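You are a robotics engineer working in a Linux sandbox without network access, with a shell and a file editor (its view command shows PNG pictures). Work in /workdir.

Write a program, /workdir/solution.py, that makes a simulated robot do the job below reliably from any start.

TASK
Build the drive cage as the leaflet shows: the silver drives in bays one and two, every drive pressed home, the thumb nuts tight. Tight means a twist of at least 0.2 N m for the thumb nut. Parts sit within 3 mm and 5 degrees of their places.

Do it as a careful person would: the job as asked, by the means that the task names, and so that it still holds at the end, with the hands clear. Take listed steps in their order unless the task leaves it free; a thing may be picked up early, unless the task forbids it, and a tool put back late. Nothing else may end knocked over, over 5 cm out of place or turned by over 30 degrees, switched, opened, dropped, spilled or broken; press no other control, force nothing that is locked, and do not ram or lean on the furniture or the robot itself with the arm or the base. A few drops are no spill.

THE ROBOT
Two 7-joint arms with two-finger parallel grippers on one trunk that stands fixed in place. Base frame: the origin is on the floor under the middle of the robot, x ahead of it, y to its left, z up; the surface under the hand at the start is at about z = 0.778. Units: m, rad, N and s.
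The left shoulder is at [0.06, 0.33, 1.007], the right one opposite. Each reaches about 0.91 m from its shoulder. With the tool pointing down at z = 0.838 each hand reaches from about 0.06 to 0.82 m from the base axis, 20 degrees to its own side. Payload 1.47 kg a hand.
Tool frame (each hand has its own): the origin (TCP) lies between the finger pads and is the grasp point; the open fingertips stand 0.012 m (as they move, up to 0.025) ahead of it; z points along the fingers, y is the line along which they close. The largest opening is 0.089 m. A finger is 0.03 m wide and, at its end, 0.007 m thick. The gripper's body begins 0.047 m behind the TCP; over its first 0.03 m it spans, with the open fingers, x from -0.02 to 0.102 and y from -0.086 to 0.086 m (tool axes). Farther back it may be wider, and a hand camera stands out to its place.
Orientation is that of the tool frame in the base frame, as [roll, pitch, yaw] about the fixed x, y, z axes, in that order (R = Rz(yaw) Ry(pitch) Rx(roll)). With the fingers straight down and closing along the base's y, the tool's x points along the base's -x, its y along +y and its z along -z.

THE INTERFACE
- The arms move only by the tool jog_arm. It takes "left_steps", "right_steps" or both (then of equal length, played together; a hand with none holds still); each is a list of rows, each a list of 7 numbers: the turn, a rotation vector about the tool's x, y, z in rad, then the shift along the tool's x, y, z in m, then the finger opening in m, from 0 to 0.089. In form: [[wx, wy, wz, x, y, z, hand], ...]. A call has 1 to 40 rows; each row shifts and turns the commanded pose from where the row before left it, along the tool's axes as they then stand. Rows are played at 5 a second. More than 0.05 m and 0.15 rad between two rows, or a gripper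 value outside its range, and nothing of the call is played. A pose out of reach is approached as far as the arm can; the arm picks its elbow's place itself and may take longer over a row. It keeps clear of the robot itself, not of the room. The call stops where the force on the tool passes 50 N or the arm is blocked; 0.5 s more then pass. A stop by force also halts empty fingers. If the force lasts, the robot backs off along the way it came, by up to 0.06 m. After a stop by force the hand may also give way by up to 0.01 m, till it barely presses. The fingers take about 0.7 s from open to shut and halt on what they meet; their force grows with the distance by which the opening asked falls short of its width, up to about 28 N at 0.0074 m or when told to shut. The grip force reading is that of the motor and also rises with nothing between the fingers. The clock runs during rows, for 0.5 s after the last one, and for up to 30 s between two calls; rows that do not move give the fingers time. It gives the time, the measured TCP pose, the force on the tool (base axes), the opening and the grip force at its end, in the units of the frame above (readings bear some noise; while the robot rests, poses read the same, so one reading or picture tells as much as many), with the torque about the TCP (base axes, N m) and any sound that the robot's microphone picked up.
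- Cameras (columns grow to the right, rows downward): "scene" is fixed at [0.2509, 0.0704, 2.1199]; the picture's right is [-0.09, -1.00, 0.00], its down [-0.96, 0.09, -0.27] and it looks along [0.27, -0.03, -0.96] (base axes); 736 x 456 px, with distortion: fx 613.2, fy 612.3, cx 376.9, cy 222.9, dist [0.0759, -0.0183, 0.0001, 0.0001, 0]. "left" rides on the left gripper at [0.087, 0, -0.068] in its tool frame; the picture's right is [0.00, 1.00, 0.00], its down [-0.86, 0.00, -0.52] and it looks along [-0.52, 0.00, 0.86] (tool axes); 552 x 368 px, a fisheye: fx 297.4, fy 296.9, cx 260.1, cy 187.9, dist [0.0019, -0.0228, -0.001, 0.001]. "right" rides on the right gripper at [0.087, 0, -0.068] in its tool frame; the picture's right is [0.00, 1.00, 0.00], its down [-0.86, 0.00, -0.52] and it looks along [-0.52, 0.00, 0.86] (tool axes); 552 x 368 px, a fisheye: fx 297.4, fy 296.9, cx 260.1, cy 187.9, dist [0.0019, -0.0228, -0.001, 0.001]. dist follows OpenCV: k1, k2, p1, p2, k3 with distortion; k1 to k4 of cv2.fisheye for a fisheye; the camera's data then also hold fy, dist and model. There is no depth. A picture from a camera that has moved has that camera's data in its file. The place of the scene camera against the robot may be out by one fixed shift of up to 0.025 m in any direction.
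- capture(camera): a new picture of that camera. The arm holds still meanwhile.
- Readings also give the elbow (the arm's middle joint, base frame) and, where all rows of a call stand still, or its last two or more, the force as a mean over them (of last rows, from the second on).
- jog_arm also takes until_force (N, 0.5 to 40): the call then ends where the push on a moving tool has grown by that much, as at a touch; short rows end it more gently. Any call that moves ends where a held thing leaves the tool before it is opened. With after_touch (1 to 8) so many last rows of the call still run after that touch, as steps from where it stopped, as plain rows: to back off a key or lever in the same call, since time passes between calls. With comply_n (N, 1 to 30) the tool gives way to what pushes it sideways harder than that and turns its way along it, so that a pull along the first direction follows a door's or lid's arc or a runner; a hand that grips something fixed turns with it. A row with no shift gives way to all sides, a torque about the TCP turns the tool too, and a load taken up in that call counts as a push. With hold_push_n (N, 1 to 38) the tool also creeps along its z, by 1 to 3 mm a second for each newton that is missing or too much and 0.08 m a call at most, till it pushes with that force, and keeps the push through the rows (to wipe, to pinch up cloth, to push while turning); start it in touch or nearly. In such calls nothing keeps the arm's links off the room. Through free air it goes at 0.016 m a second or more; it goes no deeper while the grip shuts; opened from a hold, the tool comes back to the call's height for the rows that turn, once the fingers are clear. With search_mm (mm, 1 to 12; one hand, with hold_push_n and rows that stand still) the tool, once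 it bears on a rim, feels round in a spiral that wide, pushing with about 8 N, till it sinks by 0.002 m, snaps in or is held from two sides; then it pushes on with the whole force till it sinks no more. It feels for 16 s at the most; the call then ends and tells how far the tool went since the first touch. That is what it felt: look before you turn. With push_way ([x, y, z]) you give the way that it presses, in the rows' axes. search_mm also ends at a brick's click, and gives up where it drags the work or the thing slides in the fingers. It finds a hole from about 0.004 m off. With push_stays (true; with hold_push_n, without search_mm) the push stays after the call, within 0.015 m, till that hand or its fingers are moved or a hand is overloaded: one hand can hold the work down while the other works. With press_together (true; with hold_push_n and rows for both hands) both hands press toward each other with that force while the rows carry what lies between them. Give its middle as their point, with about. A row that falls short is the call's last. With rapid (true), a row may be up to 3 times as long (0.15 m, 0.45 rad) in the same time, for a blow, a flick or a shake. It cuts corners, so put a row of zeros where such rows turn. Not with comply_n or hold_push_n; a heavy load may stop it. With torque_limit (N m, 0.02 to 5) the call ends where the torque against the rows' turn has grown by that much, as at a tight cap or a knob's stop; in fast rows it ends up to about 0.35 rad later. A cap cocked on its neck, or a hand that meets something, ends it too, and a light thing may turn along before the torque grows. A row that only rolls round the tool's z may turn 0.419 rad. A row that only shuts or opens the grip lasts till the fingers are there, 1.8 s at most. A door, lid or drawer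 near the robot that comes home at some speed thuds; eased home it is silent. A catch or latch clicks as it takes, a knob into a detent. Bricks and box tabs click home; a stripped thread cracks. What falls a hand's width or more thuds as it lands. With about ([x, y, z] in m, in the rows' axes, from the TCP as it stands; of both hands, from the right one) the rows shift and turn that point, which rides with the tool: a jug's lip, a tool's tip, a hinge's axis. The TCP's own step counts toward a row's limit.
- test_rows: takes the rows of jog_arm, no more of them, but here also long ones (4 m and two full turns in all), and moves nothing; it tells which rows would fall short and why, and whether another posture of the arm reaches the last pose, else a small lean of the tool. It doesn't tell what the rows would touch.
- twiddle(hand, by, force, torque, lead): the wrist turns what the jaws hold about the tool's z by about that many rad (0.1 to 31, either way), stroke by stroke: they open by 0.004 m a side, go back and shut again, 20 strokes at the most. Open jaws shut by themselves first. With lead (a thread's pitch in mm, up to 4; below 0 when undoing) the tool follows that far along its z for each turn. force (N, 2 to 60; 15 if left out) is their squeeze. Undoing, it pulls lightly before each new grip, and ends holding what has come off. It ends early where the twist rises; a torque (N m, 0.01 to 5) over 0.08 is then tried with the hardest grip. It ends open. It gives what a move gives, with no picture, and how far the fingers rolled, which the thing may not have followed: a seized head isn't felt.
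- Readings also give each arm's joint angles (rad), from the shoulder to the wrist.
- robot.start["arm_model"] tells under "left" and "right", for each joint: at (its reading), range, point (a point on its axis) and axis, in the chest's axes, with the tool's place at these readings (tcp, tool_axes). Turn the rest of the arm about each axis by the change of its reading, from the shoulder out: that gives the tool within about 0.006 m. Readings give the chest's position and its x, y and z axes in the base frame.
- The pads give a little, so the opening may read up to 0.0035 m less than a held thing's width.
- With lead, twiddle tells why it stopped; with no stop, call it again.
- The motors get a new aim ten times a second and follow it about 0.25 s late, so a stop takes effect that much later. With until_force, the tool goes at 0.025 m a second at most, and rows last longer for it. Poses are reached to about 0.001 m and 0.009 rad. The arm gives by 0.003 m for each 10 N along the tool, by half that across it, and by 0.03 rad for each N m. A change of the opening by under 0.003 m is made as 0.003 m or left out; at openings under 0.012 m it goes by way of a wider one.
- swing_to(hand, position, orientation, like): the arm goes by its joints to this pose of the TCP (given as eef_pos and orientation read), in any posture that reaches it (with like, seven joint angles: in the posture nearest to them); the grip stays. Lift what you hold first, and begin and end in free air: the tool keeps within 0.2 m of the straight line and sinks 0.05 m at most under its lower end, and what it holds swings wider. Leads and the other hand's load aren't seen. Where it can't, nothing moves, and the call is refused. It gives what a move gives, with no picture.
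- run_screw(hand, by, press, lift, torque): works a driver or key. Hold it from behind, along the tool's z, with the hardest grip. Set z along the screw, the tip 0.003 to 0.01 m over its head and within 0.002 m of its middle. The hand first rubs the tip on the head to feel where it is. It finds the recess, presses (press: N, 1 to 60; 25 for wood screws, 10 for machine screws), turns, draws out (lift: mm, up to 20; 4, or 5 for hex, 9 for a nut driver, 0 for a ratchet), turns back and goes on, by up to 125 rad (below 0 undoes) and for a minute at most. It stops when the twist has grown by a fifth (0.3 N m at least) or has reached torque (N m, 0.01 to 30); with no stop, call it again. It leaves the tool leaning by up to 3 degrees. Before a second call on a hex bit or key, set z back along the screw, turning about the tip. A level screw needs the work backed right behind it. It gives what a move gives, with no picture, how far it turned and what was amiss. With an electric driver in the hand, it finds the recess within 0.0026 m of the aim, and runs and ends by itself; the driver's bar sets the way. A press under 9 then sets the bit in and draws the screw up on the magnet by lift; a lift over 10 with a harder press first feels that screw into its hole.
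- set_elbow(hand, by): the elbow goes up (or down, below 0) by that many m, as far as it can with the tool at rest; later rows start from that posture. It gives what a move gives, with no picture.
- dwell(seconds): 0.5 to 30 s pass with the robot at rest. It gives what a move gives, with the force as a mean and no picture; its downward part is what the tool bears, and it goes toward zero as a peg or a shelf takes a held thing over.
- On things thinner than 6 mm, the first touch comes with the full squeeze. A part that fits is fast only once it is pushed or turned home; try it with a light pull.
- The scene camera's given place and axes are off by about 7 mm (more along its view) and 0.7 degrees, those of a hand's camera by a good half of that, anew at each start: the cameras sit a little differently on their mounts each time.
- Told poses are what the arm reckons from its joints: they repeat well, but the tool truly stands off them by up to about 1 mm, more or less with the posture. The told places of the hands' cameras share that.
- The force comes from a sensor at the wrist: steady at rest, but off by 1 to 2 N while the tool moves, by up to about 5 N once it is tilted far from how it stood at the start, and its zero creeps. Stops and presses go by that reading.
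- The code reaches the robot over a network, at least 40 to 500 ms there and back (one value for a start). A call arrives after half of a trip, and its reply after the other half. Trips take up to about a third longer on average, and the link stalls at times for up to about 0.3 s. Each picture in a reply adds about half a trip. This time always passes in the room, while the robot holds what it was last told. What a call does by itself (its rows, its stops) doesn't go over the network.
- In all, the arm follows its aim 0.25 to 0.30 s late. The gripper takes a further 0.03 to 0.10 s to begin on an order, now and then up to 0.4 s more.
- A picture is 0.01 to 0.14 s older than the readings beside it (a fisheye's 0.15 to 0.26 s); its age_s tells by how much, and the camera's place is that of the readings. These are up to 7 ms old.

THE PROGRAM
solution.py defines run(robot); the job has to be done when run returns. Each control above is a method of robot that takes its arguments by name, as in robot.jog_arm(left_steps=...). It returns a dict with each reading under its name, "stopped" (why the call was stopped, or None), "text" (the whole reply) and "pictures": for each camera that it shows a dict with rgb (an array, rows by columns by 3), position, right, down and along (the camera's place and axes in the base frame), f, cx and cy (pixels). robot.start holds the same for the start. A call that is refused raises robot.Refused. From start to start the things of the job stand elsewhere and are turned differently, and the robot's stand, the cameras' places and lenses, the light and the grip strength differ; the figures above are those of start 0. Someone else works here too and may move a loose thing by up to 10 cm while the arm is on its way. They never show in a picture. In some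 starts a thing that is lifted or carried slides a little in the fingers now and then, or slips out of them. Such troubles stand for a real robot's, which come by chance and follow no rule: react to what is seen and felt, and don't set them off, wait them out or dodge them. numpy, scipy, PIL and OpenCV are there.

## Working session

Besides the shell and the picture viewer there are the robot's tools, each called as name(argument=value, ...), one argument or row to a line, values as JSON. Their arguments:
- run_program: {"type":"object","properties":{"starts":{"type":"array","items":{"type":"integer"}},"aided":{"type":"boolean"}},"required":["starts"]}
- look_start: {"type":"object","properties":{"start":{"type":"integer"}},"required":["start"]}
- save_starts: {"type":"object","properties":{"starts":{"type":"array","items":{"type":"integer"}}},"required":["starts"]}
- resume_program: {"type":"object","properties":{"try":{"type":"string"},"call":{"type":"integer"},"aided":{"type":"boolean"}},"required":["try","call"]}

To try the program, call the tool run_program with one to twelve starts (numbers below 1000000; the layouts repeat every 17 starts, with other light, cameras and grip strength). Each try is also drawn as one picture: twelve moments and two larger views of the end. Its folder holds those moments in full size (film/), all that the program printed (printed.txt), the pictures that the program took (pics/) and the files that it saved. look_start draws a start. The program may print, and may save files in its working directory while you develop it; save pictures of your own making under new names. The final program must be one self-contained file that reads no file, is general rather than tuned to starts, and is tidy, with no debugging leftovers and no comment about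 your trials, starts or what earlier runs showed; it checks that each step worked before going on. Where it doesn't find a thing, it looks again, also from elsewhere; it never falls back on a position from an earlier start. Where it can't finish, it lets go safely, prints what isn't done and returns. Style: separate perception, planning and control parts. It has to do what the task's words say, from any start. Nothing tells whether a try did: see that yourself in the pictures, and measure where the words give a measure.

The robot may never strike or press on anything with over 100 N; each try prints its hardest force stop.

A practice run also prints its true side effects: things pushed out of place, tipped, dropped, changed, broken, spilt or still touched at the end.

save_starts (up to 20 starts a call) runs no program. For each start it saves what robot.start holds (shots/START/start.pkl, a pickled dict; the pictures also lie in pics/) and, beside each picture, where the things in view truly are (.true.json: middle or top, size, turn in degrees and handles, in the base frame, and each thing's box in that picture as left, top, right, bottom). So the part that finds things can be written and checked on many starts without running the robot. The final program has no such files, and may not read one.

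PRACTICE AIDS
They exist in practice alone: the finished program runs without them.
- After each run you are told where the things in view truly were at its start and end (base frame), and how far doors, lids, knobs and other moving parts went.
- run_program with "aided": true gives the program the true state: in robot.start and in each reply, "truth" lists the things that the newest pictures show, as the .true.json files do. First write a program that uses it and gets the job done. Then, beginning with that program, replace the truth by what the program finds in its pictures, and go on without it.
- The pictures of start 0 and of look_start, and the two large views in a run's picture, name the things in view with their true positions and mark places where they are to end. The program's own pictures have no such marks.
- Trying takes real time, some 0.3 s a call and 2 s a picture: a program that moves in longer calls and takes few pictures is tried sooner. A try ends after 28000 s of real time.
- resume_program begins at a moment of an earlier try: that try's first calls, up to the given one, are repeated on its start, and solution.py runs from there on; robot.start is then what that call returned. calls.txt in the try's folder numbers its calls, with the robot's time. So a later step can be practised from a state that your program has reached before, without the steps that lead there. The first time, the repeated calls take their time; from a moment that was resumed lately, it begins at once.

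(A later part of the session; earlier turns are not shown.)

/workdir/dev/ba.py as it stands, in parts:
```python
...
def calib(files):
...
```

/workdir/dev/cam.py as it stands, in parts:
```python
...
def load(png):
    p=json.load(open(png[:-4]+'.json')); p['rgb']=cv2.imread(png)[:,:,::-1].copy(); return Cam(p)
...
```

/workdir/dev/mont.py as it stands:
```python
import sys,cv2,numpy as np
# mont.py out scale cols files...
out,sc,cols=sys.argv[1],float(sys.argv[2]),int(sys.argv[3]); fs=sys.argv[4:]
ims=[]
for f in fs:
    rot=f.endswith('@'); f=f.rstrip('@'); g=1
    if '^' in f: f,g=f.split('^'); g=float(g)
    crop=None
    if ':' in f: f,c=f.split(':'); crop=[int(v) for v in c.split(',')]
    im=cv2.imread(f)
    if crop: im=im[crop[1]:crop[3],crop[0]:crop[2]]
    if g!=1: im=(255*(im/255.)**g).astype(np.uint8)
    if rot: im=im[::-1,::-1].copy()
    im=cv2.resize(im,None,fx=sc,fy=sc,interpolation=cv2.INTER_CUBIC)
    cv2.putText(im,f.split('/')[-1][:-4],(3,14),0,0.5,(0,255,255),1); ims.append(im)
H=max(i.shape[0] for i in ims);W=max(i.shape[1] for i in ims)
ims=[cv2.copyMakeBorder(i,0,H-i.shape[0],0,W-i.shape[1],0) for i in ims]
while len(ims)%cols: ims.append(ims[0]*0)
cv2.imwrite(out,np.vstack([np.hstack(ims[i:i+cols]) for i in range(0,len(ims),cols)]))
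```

View /tmp/a.png

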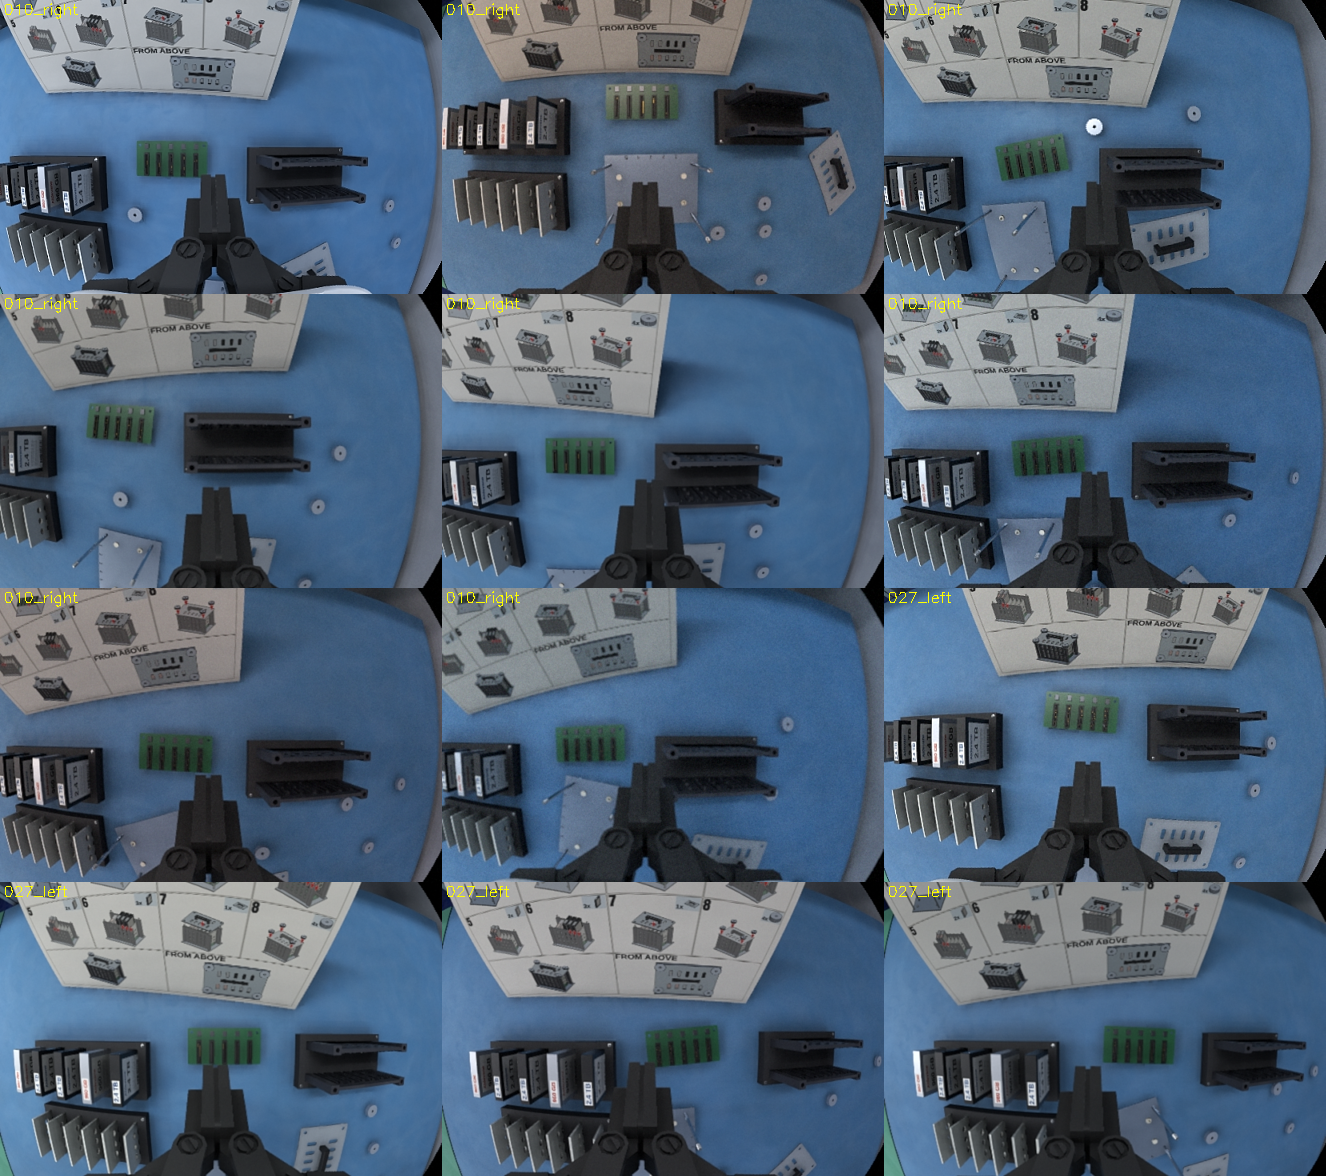

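```bash
cd /workdir && cat > /tmp/t.py <<'E'
import sys,glob,time; sys.path.insert(0,'dev')
from ba import *
for s in (0,1,3,4,5,6,7,8,9):
    for side in ('right','left'):
        fs=sorted(glob.glob(f'runs/007_start{s}/pics/*_{side}.png'))[1:]
        t=time.time(); print(s,side,len(fs),end=' '); calib(fs)
E
python3 /tmp/t.py; cat dev/sl.py | head -40; python3 - <<'E'
import pickle
s=pickle.load(open('/workdir/shots/0/start.pkl','rb'))
print(s.keys()); print(s['arm_model']['left']); print(s['pictures']['left'].keys())
E
```

```text
0 right 6 510 153 rms 0.5524030336129111 x [ 0.2953  5.3925  1.2374 11.7538  4.2287  2.5798] sd [0.4393 0.5287 0.7202 0.8965 1.1051 0.7514]
0 left 5 413 181 rms 0.4966539518958652 x [ 6.4317 -1.0066 12.1212 -4.4551 -5.9823  2.1356] sd [0.0648 0.7087 0.9914 0.9795 0.4953 0.7624]
1 right 6 394 120 rms 0.6173472663465105 x [-4.2257  4.5119 -5.6467  5.9858  5.3398 10.1667] sd [0.125  0.8883 1.0346 1.2187 0.7138 0.8956]
1 left 5 552 264 rms 0.5759166652406476 x [ -0.8117  -1.6021   2.2758   5.8269 -10.7164  -7.0208] sd [0.1442 0.551  0.6563 1.082  0.5205 0.5559]
3 right 6 390 144 rms 0.5463130282536987 x [ 2.2974 -3.5494 -1.9227 -3.5438  6.1507  1.0408] sd [0.1637 0.4852 0.7768 0.5916 0.5086 0.7789]
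3 left 5 320 106 rms 0.6246913540355591 x [-1.1391 27.8807 -3.5343 41.2407 -3.3532 -6.8845] sd [0.1582 0.8159 1.366  1.2472 0.6716 0.972 ]
4 right 6 448 169 rms 0.4800144545909284 x [-3.6558 -0.3364 -0.5627 -5.3841 10.1286 -1.0992] sd [0.4089 0.4073 0.6244 0.5407 1.1145 0.7383]
4 left 5 500 221 rms 0.39657648891660324 x [ 4.6812  0.2244 -3.7009  9.313  -2.7263  2.57  ] sd [0.2727 0.5062 0.5144 1.1004 0.7567 0.539 ]
5 right 6 456 198 rms 0.4618490223655635 x [-2.8252 -4.9366 10.2101 -3.6148  0.6437 -4.3618] sd [0.2924 0.6658 0.569  1.4145 0.7712 0.5219]
5 left 5 382 169 rms 0.5040893838433285 x [ 1.6644  2.7437 -1.3948 -2.8013 -1.7512 -3.6541] sd [0.083  0.6721 0.9575 0.9093 0.5571 0.8792]
6 right 6 410 137 rms 0.4379126457391346 x [ -1.1156  -4.0801   7.2853 -11.8141  12.3207  -7.8804] sd [0.3952 0.6385 0.6997 1.4372 1.1004 0.8554]
6 left 5 610 341 rms 0.34250533085923596 x [-2.7942 -0.5115 -1.3442  7.6645 -4.086  -2.0476] sd [0.2539 0.3882 0.3833 0.92   0.6108 0.3693]
7 right 6 352 97 rms 0.4967737054276749 x [-1.6823  2.9423  1.3881  0.1428  3.5036 -2.5616] sd [0.2093 0.5722 1.0199 0.6789 0.9056 1.0771]
7 left 5 645 309 rms 0.4037602407528971 x [3.7961 0.9274 1.539  1.2685 3.5698 6.342 ] sd [0.2039 0.4415 0.3996 1.0514 0.5458 0.4054]
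8 right 6 502 185 rms 0.4112202720487429 x [-0.0431 -1.4931  3.8964  4.8285  2.0366  0.6194] sd [0.2418 0.5338 0.6677 0.8967 0.6374 0.612 ]
8 left 5 568 275 rms 0.40862742932724627 x [ 2.1706 -1.5987  1.3038  0.9496 -0.8991  2.241 ] sd [0.2892 0.5067 0.5225 1.1505 0.7477 0.4311]
9 right 6 423 166 rms 0.6031442867647686 x [  0.5065  -7.1276  -0.9615 -19.5359  11.6413   2.0911] sd [0.2122 0.5979 0.9002 0.6199 0.6026 0.9844]
9 left 5 451 198 rms 0.4140416388016646 x [ 1.8471 -0.8707 10.7345  1.986   0.1882 -1.129 ] sd [0.3376 0.6108 0.6147 1.3524 0.8568 0.4647]
import sys,re,glob,numpy as np
for d in sorted(glob.glob(sys.argv[1])):
    print(d); k=0; prev=None
    for l in open(d+'/log.txt'):
        if 'DROP' in l: print('     ',l.strip()[:200]); continue
        m=re.match(r'(\w+) (\w+) ([\d.]+) \[(.*?)\] ([\d.-]+) (.*)',l); n,tag,t,p,w,rest=m.groups()
        mm=re.match(r'\(array\(\[(.*?)\]\), (.*?), (.*?)\)(.*)',rest)
        if tag=='grip': k+=1; t0=float(t); prev=None
        if not mm: print('  ',k,n,tag,round(float(t)-t0,1),p,w,rest[:100]); continue
        v=np.array([float(x) for x in mm.group(1).split(',')]); a=np.array([float(mm.group(2)),float(mm.group(3))])
        if prev is not None and (np.abs(v-prev[0]).max()>1.6 or np.abs(a-prev[1]).max()>1 or float(w)<0.002): print('  ',k,n,tag,round(float(t)-t0,1),p,w,'d',np.round(v-prev[0],1),a,mm.group(4)[:70] if tag!='put' else '')
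        prev=(v,a)
dict_keys(['stopped', 'text', 't', 'left_eef_pos', 'left_orientation', 'left_wrist_force', 'left_wrist_torque', 'left_width', 'left_finger_force', 'left_joint angles', 'left_elbow', 'right_eef_pos', 'right_orientation', 'right_wrist_force', 'right_wrist_torque', 'right_width', 'right_finger_force', 'right_joint angles', 'right_elbow', 'chest position', 'chest axes', 'pictures', 'arm_model'])
{'at': [1.25576, -0.7271, -0.67736, 2.09038, -0.43075, 1.64899, -2.46318], 'range': [[-3.05433, 3.05433], [-2.02458, 2.05949], [-3.05433, 3.05433], [-0.05236, 3.15905], [-3.05433, 3.05433], [-1.65806, 3.10669], [-3.05433, 3.05433]], 'point': [[0.06, 0.33, 0.0], [0.06, 0.33, 0.0], [-0.0004, 0.5152, 0.2189], [0.0404, 0.4963, 0.2461], [0.3222, 0.3107, 0.3432], [0.3222, 0.3107, 0.3432], [0.3814, 0.2629, 0.2462]], 'axis': [[0.0, 0.0, -1.0], [0.9508, 0.3099, 0.0], [0.206, -0.632, -0.7471], [0.5958, 0.6866, -0.4166], [-0.7761, 0.6257, -0.0787], [0.6277, 0.7785, -0.0004], [-0.0001, 0.0007, 1.0]], 'slides': [False, False, False, False, False, False, False], 'tcp': [0.3814, 0.2628, 0.0965], 'tool_axes': [[-1.0, 0.0001, -0.0001], [0.0001, 1.0, -0.0007], [0.0001, -0.0007, -1.0]]}
dict_keys(['position', 'right', 'down', 'along', 'f', 'cx', 'cy', 'fy', 'dist', 'model', 'age_s', 'rgb'])
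```

```bash
cd /workdir && python3 dev/mont.py /tmp/a.png 1.2 2 runs/019_start2/pics/{010,017,024,035}_left.png^0.6; python3 dev/sl.py 'runs/018_start*' | cut -c1-150 | head -70
```

```text
runs/018_start11
runs/018_start13
   9 drive lift 2.2 0.6153 0.2449 1.0244 0.0148 d [-0.8  0.2 -6.7] [-90.   1.]  
   10 drive carry 4.7 0.4538 0.0059 1.026  0.0 d [  36.2   63.3 -140.7] [-90.   2.]  heard: thud | stopped in row 9 (left hand): the held thing left t
      DROP []
runs/018_start19
   3 divider put 12.8 0.4903 0.2772 0.8694 0.0029 d [-0.4 -0.6 -4.3] [-90.   0.] 
runs/018_start2
   3 divider lift 1.9 0.4899 0.2775 1.0013 0.0029 d [ 0.  -0.5 -5.4] [-90.   1.]  
   5 divider lift 1.9 0.4899 0.3496 1.0009 0.0029 d [ 0.9 -0.3 -5.1] [-90.   1.]  
   8 drive put 11.7 0.6143 0.2484 0.8979 0.0148 d [-0.4 -0.7 -8.1] [-90.   0.] 
   11 drive carry 5.0  0.4507 -0.001   1.0255 0.0 d [  65.8   19.9 -147.6] [-93.  92.]  heard: thud | stopped in row 13 (left hand): the held thing le
      DROP [('flash drive', [0.514, 0.049, 0.791], -158.0, 90)]
runs/018_start36
   4 divider carry 4.6 0.4504 0.0001 1.0021 0.0027 d [ 0.4  0.1 -3.9] [-90.   0.]  
   11 drive carry 5.0 0.4523 0.0011 1.0258 0.0 d [ -55.8   62.7 -155.2] [-86.  90.]  heard: thud | stopped in row 12 (left hand): the held thing left 
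      DROP [('flash drive', [0.397, 0.063, 0.813], -86.0, 90)]
runs/018_start4
runs/018_start6
   1 divider carry 4.0  0.4506 -0.0007  1.0006 0.0 d [  -3.5   61.8 -171.3] [ 5. 90.]  heard: thud | stopped in row 8 (left hand): the held thing left
      DROP [('divider', [0.448, 0.061, 0.785], 6.0, 91)]
   5 divider carry 4.4 0.4518 0.0109 1.0005 0.0 d [  -2.9   43.3 -171.2] [ 6. 91.]  heard: thud | stopped in row 9 (left hand): the held thing left th
      DROP [('divider', [0.471, 0.056, 0.785], -174.0, 90), ('divider', [0.45, 0.054, 0.785], 6.0, 91)]
runs/018_start7
   2 divider carry 4.5 0.4497 0.0008 1.0006 0.0 d [  16.    15.8 -171.5] [91. 90.]  heard: thud | stopped in row 6 (left hand): the held thing left th
      DROP [('divider', [0.466, 0.017, 0.785], 91.0, 90)]
   7 drive back 7.7 0.6152 0.1542 1.026  0.015 d [-0.4  0.4 -5. ] [-90.   0.]  
   9 drive carry 4.7 0.462  0.0189 1.0249 0.0 d [ -16.8   62.1 -167.1] [17. 85.]  heard: thud | stopped in row 8 (left hand): the held thing left the 
      DROP [('divider', [0.466, 0.016, 0.785], -89.0, 90), ('disk drive', [0.447, 0.08, 0.798], -5.0, 87)]
runs/018_start8
   1 divider carry 3.8 0.4501 0.0001 1.0012 0.0 d [  -3.5   -7.  -169.1] [19. 86.]  heard: thud | stopped in row 7 (left hand): the held thing left th
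      DROP [('divider', [0.446, -0.007, 0.785], 34.0, 90)]
   3 divider lift 1.2 0.4889 0.227  0.9829 0.0 d [   0.    -1.3 -116.9] [-90.   1.]  stopped in row 4 (left hand): the held thing left the tool; the c
      DROP [('divider', [0.446, -0.007, 0.785], 34.0, 90)]
   10 drive lift 1.6 0.6146 0.2906 1.0041 0.0 d [  -1.8   -1.1 -109.8] [-90.   5.]  stopped in row 4 (left hand): the held thing left the tool; the co
      DROP [('divider', [0.446, -0.007, 0.785], 34.0, 90), ('disk drive', [0.612, 0.29, 0.836], -90.0, 5)]
runs/018_start9
   2 divider back 7.8 0.49   0.2409 1.0007 0.0027 d [ 0.8  0.1 -4.2] [-90.   0.]  
   10 drive carry 4.8 0.4873 0.0753 1.0253 0.0 d [  29.    61.9 -139.1] [-90.   1.]  heard: thud | stopped in row 8 (left hand): the held thing left t
      DROP []
```

View /tmp/a.png

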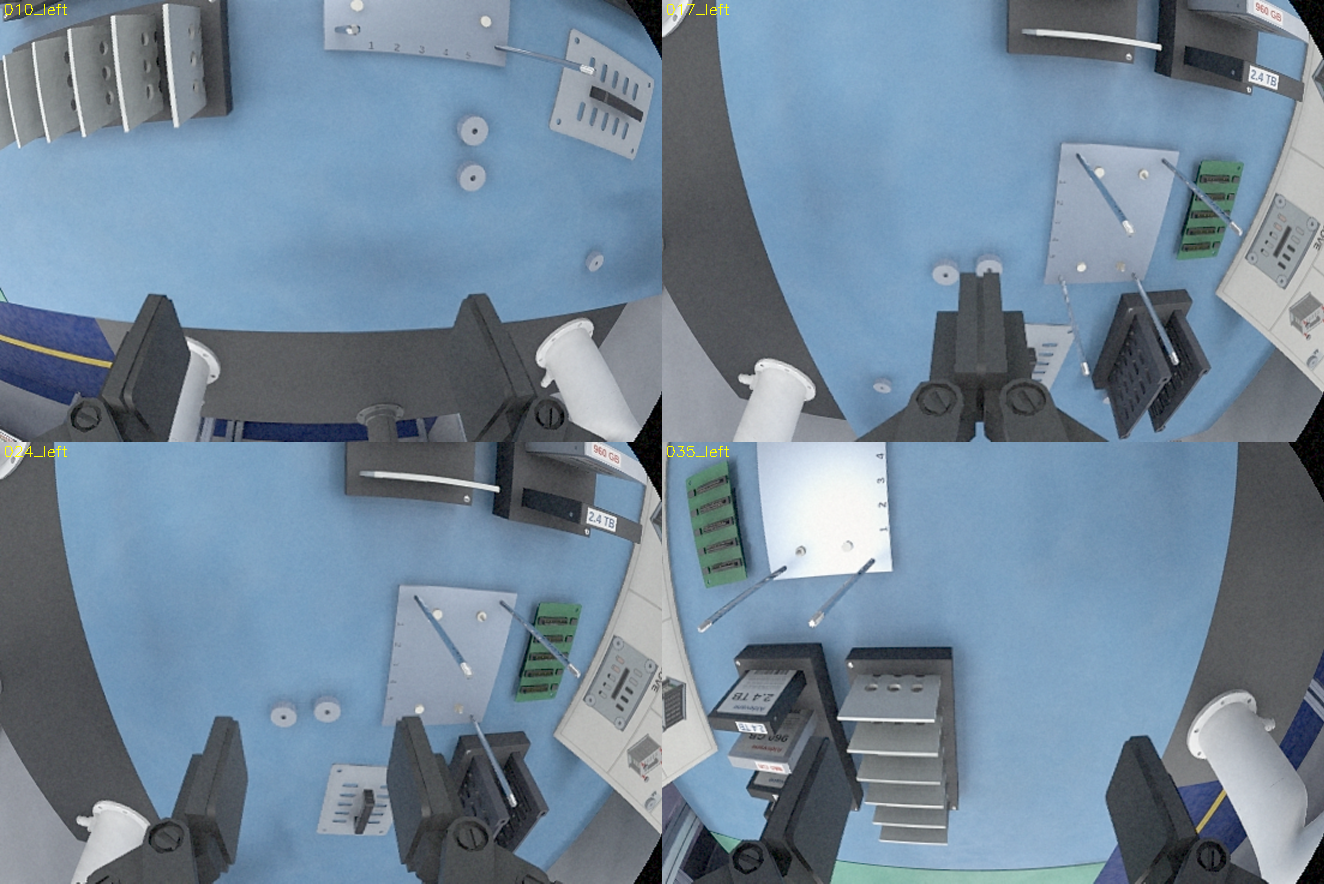

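```bash
cd /workdir && ls runs/006_start2/pics | grep png | tr '\n' ' '; for r in 008 009 010 011 012 013 014 015 016 017; do echo; echo -n "$r: "; ls runs/${r}_start2/pics | grep png | grep -v scene| sed 's/.png//' | tr '\n' ' '; done; python3 dev/mont.py /tmp/a.png 0.5 5 $(ls runs/006_start2/pics/*_{left,right}.png | grep -v 000_ | sed 's/$/^0.7/')
```

```text
000_left.png 000_right.png 000_scene.png 005_right.png 008_right.png 010_right.png 013_right.png 015_right.png 018_right.png 020_right.png 023_right.png 025_right.png 027_right.png 031_right.png 034_right.png 038_right.png 040_right.png 045_left.png 048_left.png 050_left.png 053_left.png 055_left.png 057_left.png 060_left.png 062_left.png 065_left.png 067_left.png 070_left.png 074_right.png 076_left.png 077_right.png 084_right.png 090_right.png 091_left.png 092_scene.png 094_right.png 097_right.png 099_right.png 102_right.png 
008: 000_left 000_right 009_left 013_left 016_left 017_left 022_left 023_left 026_left 034_left 
009: 035_left 037_left 044_right 046_right 050_right 052_right 055_right 
010: 057_right 060_right 063_right 070_right 072_right 074_right 078_right 081_right 083_right 086_right 090_left 092_left 096_left 098_left 100_left 103_left 
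011: 105_left 110_left 122_left 135_left 146_left 158_left 169_left 174_left 
012: 149_left 160_left 172_left 176_left 179_left 183_left 186_left 189_left 
013: 190_left 194_left 206_left 215_left 218_left 224_left 227_left 
014: 232_right 236_right 240_right 242_right 245_right 248_right 250_right 253_right 256_right 259_right 
015: 261_right 268_right 272_right 274_right 277_right 280_right 
016: 280_right 282_right 290_right 294_right 299_right 
017: 301_right 305_right 310_right 316_right 321_right 327_right 332_right 337_right 343_right 347_right 350_right 
```

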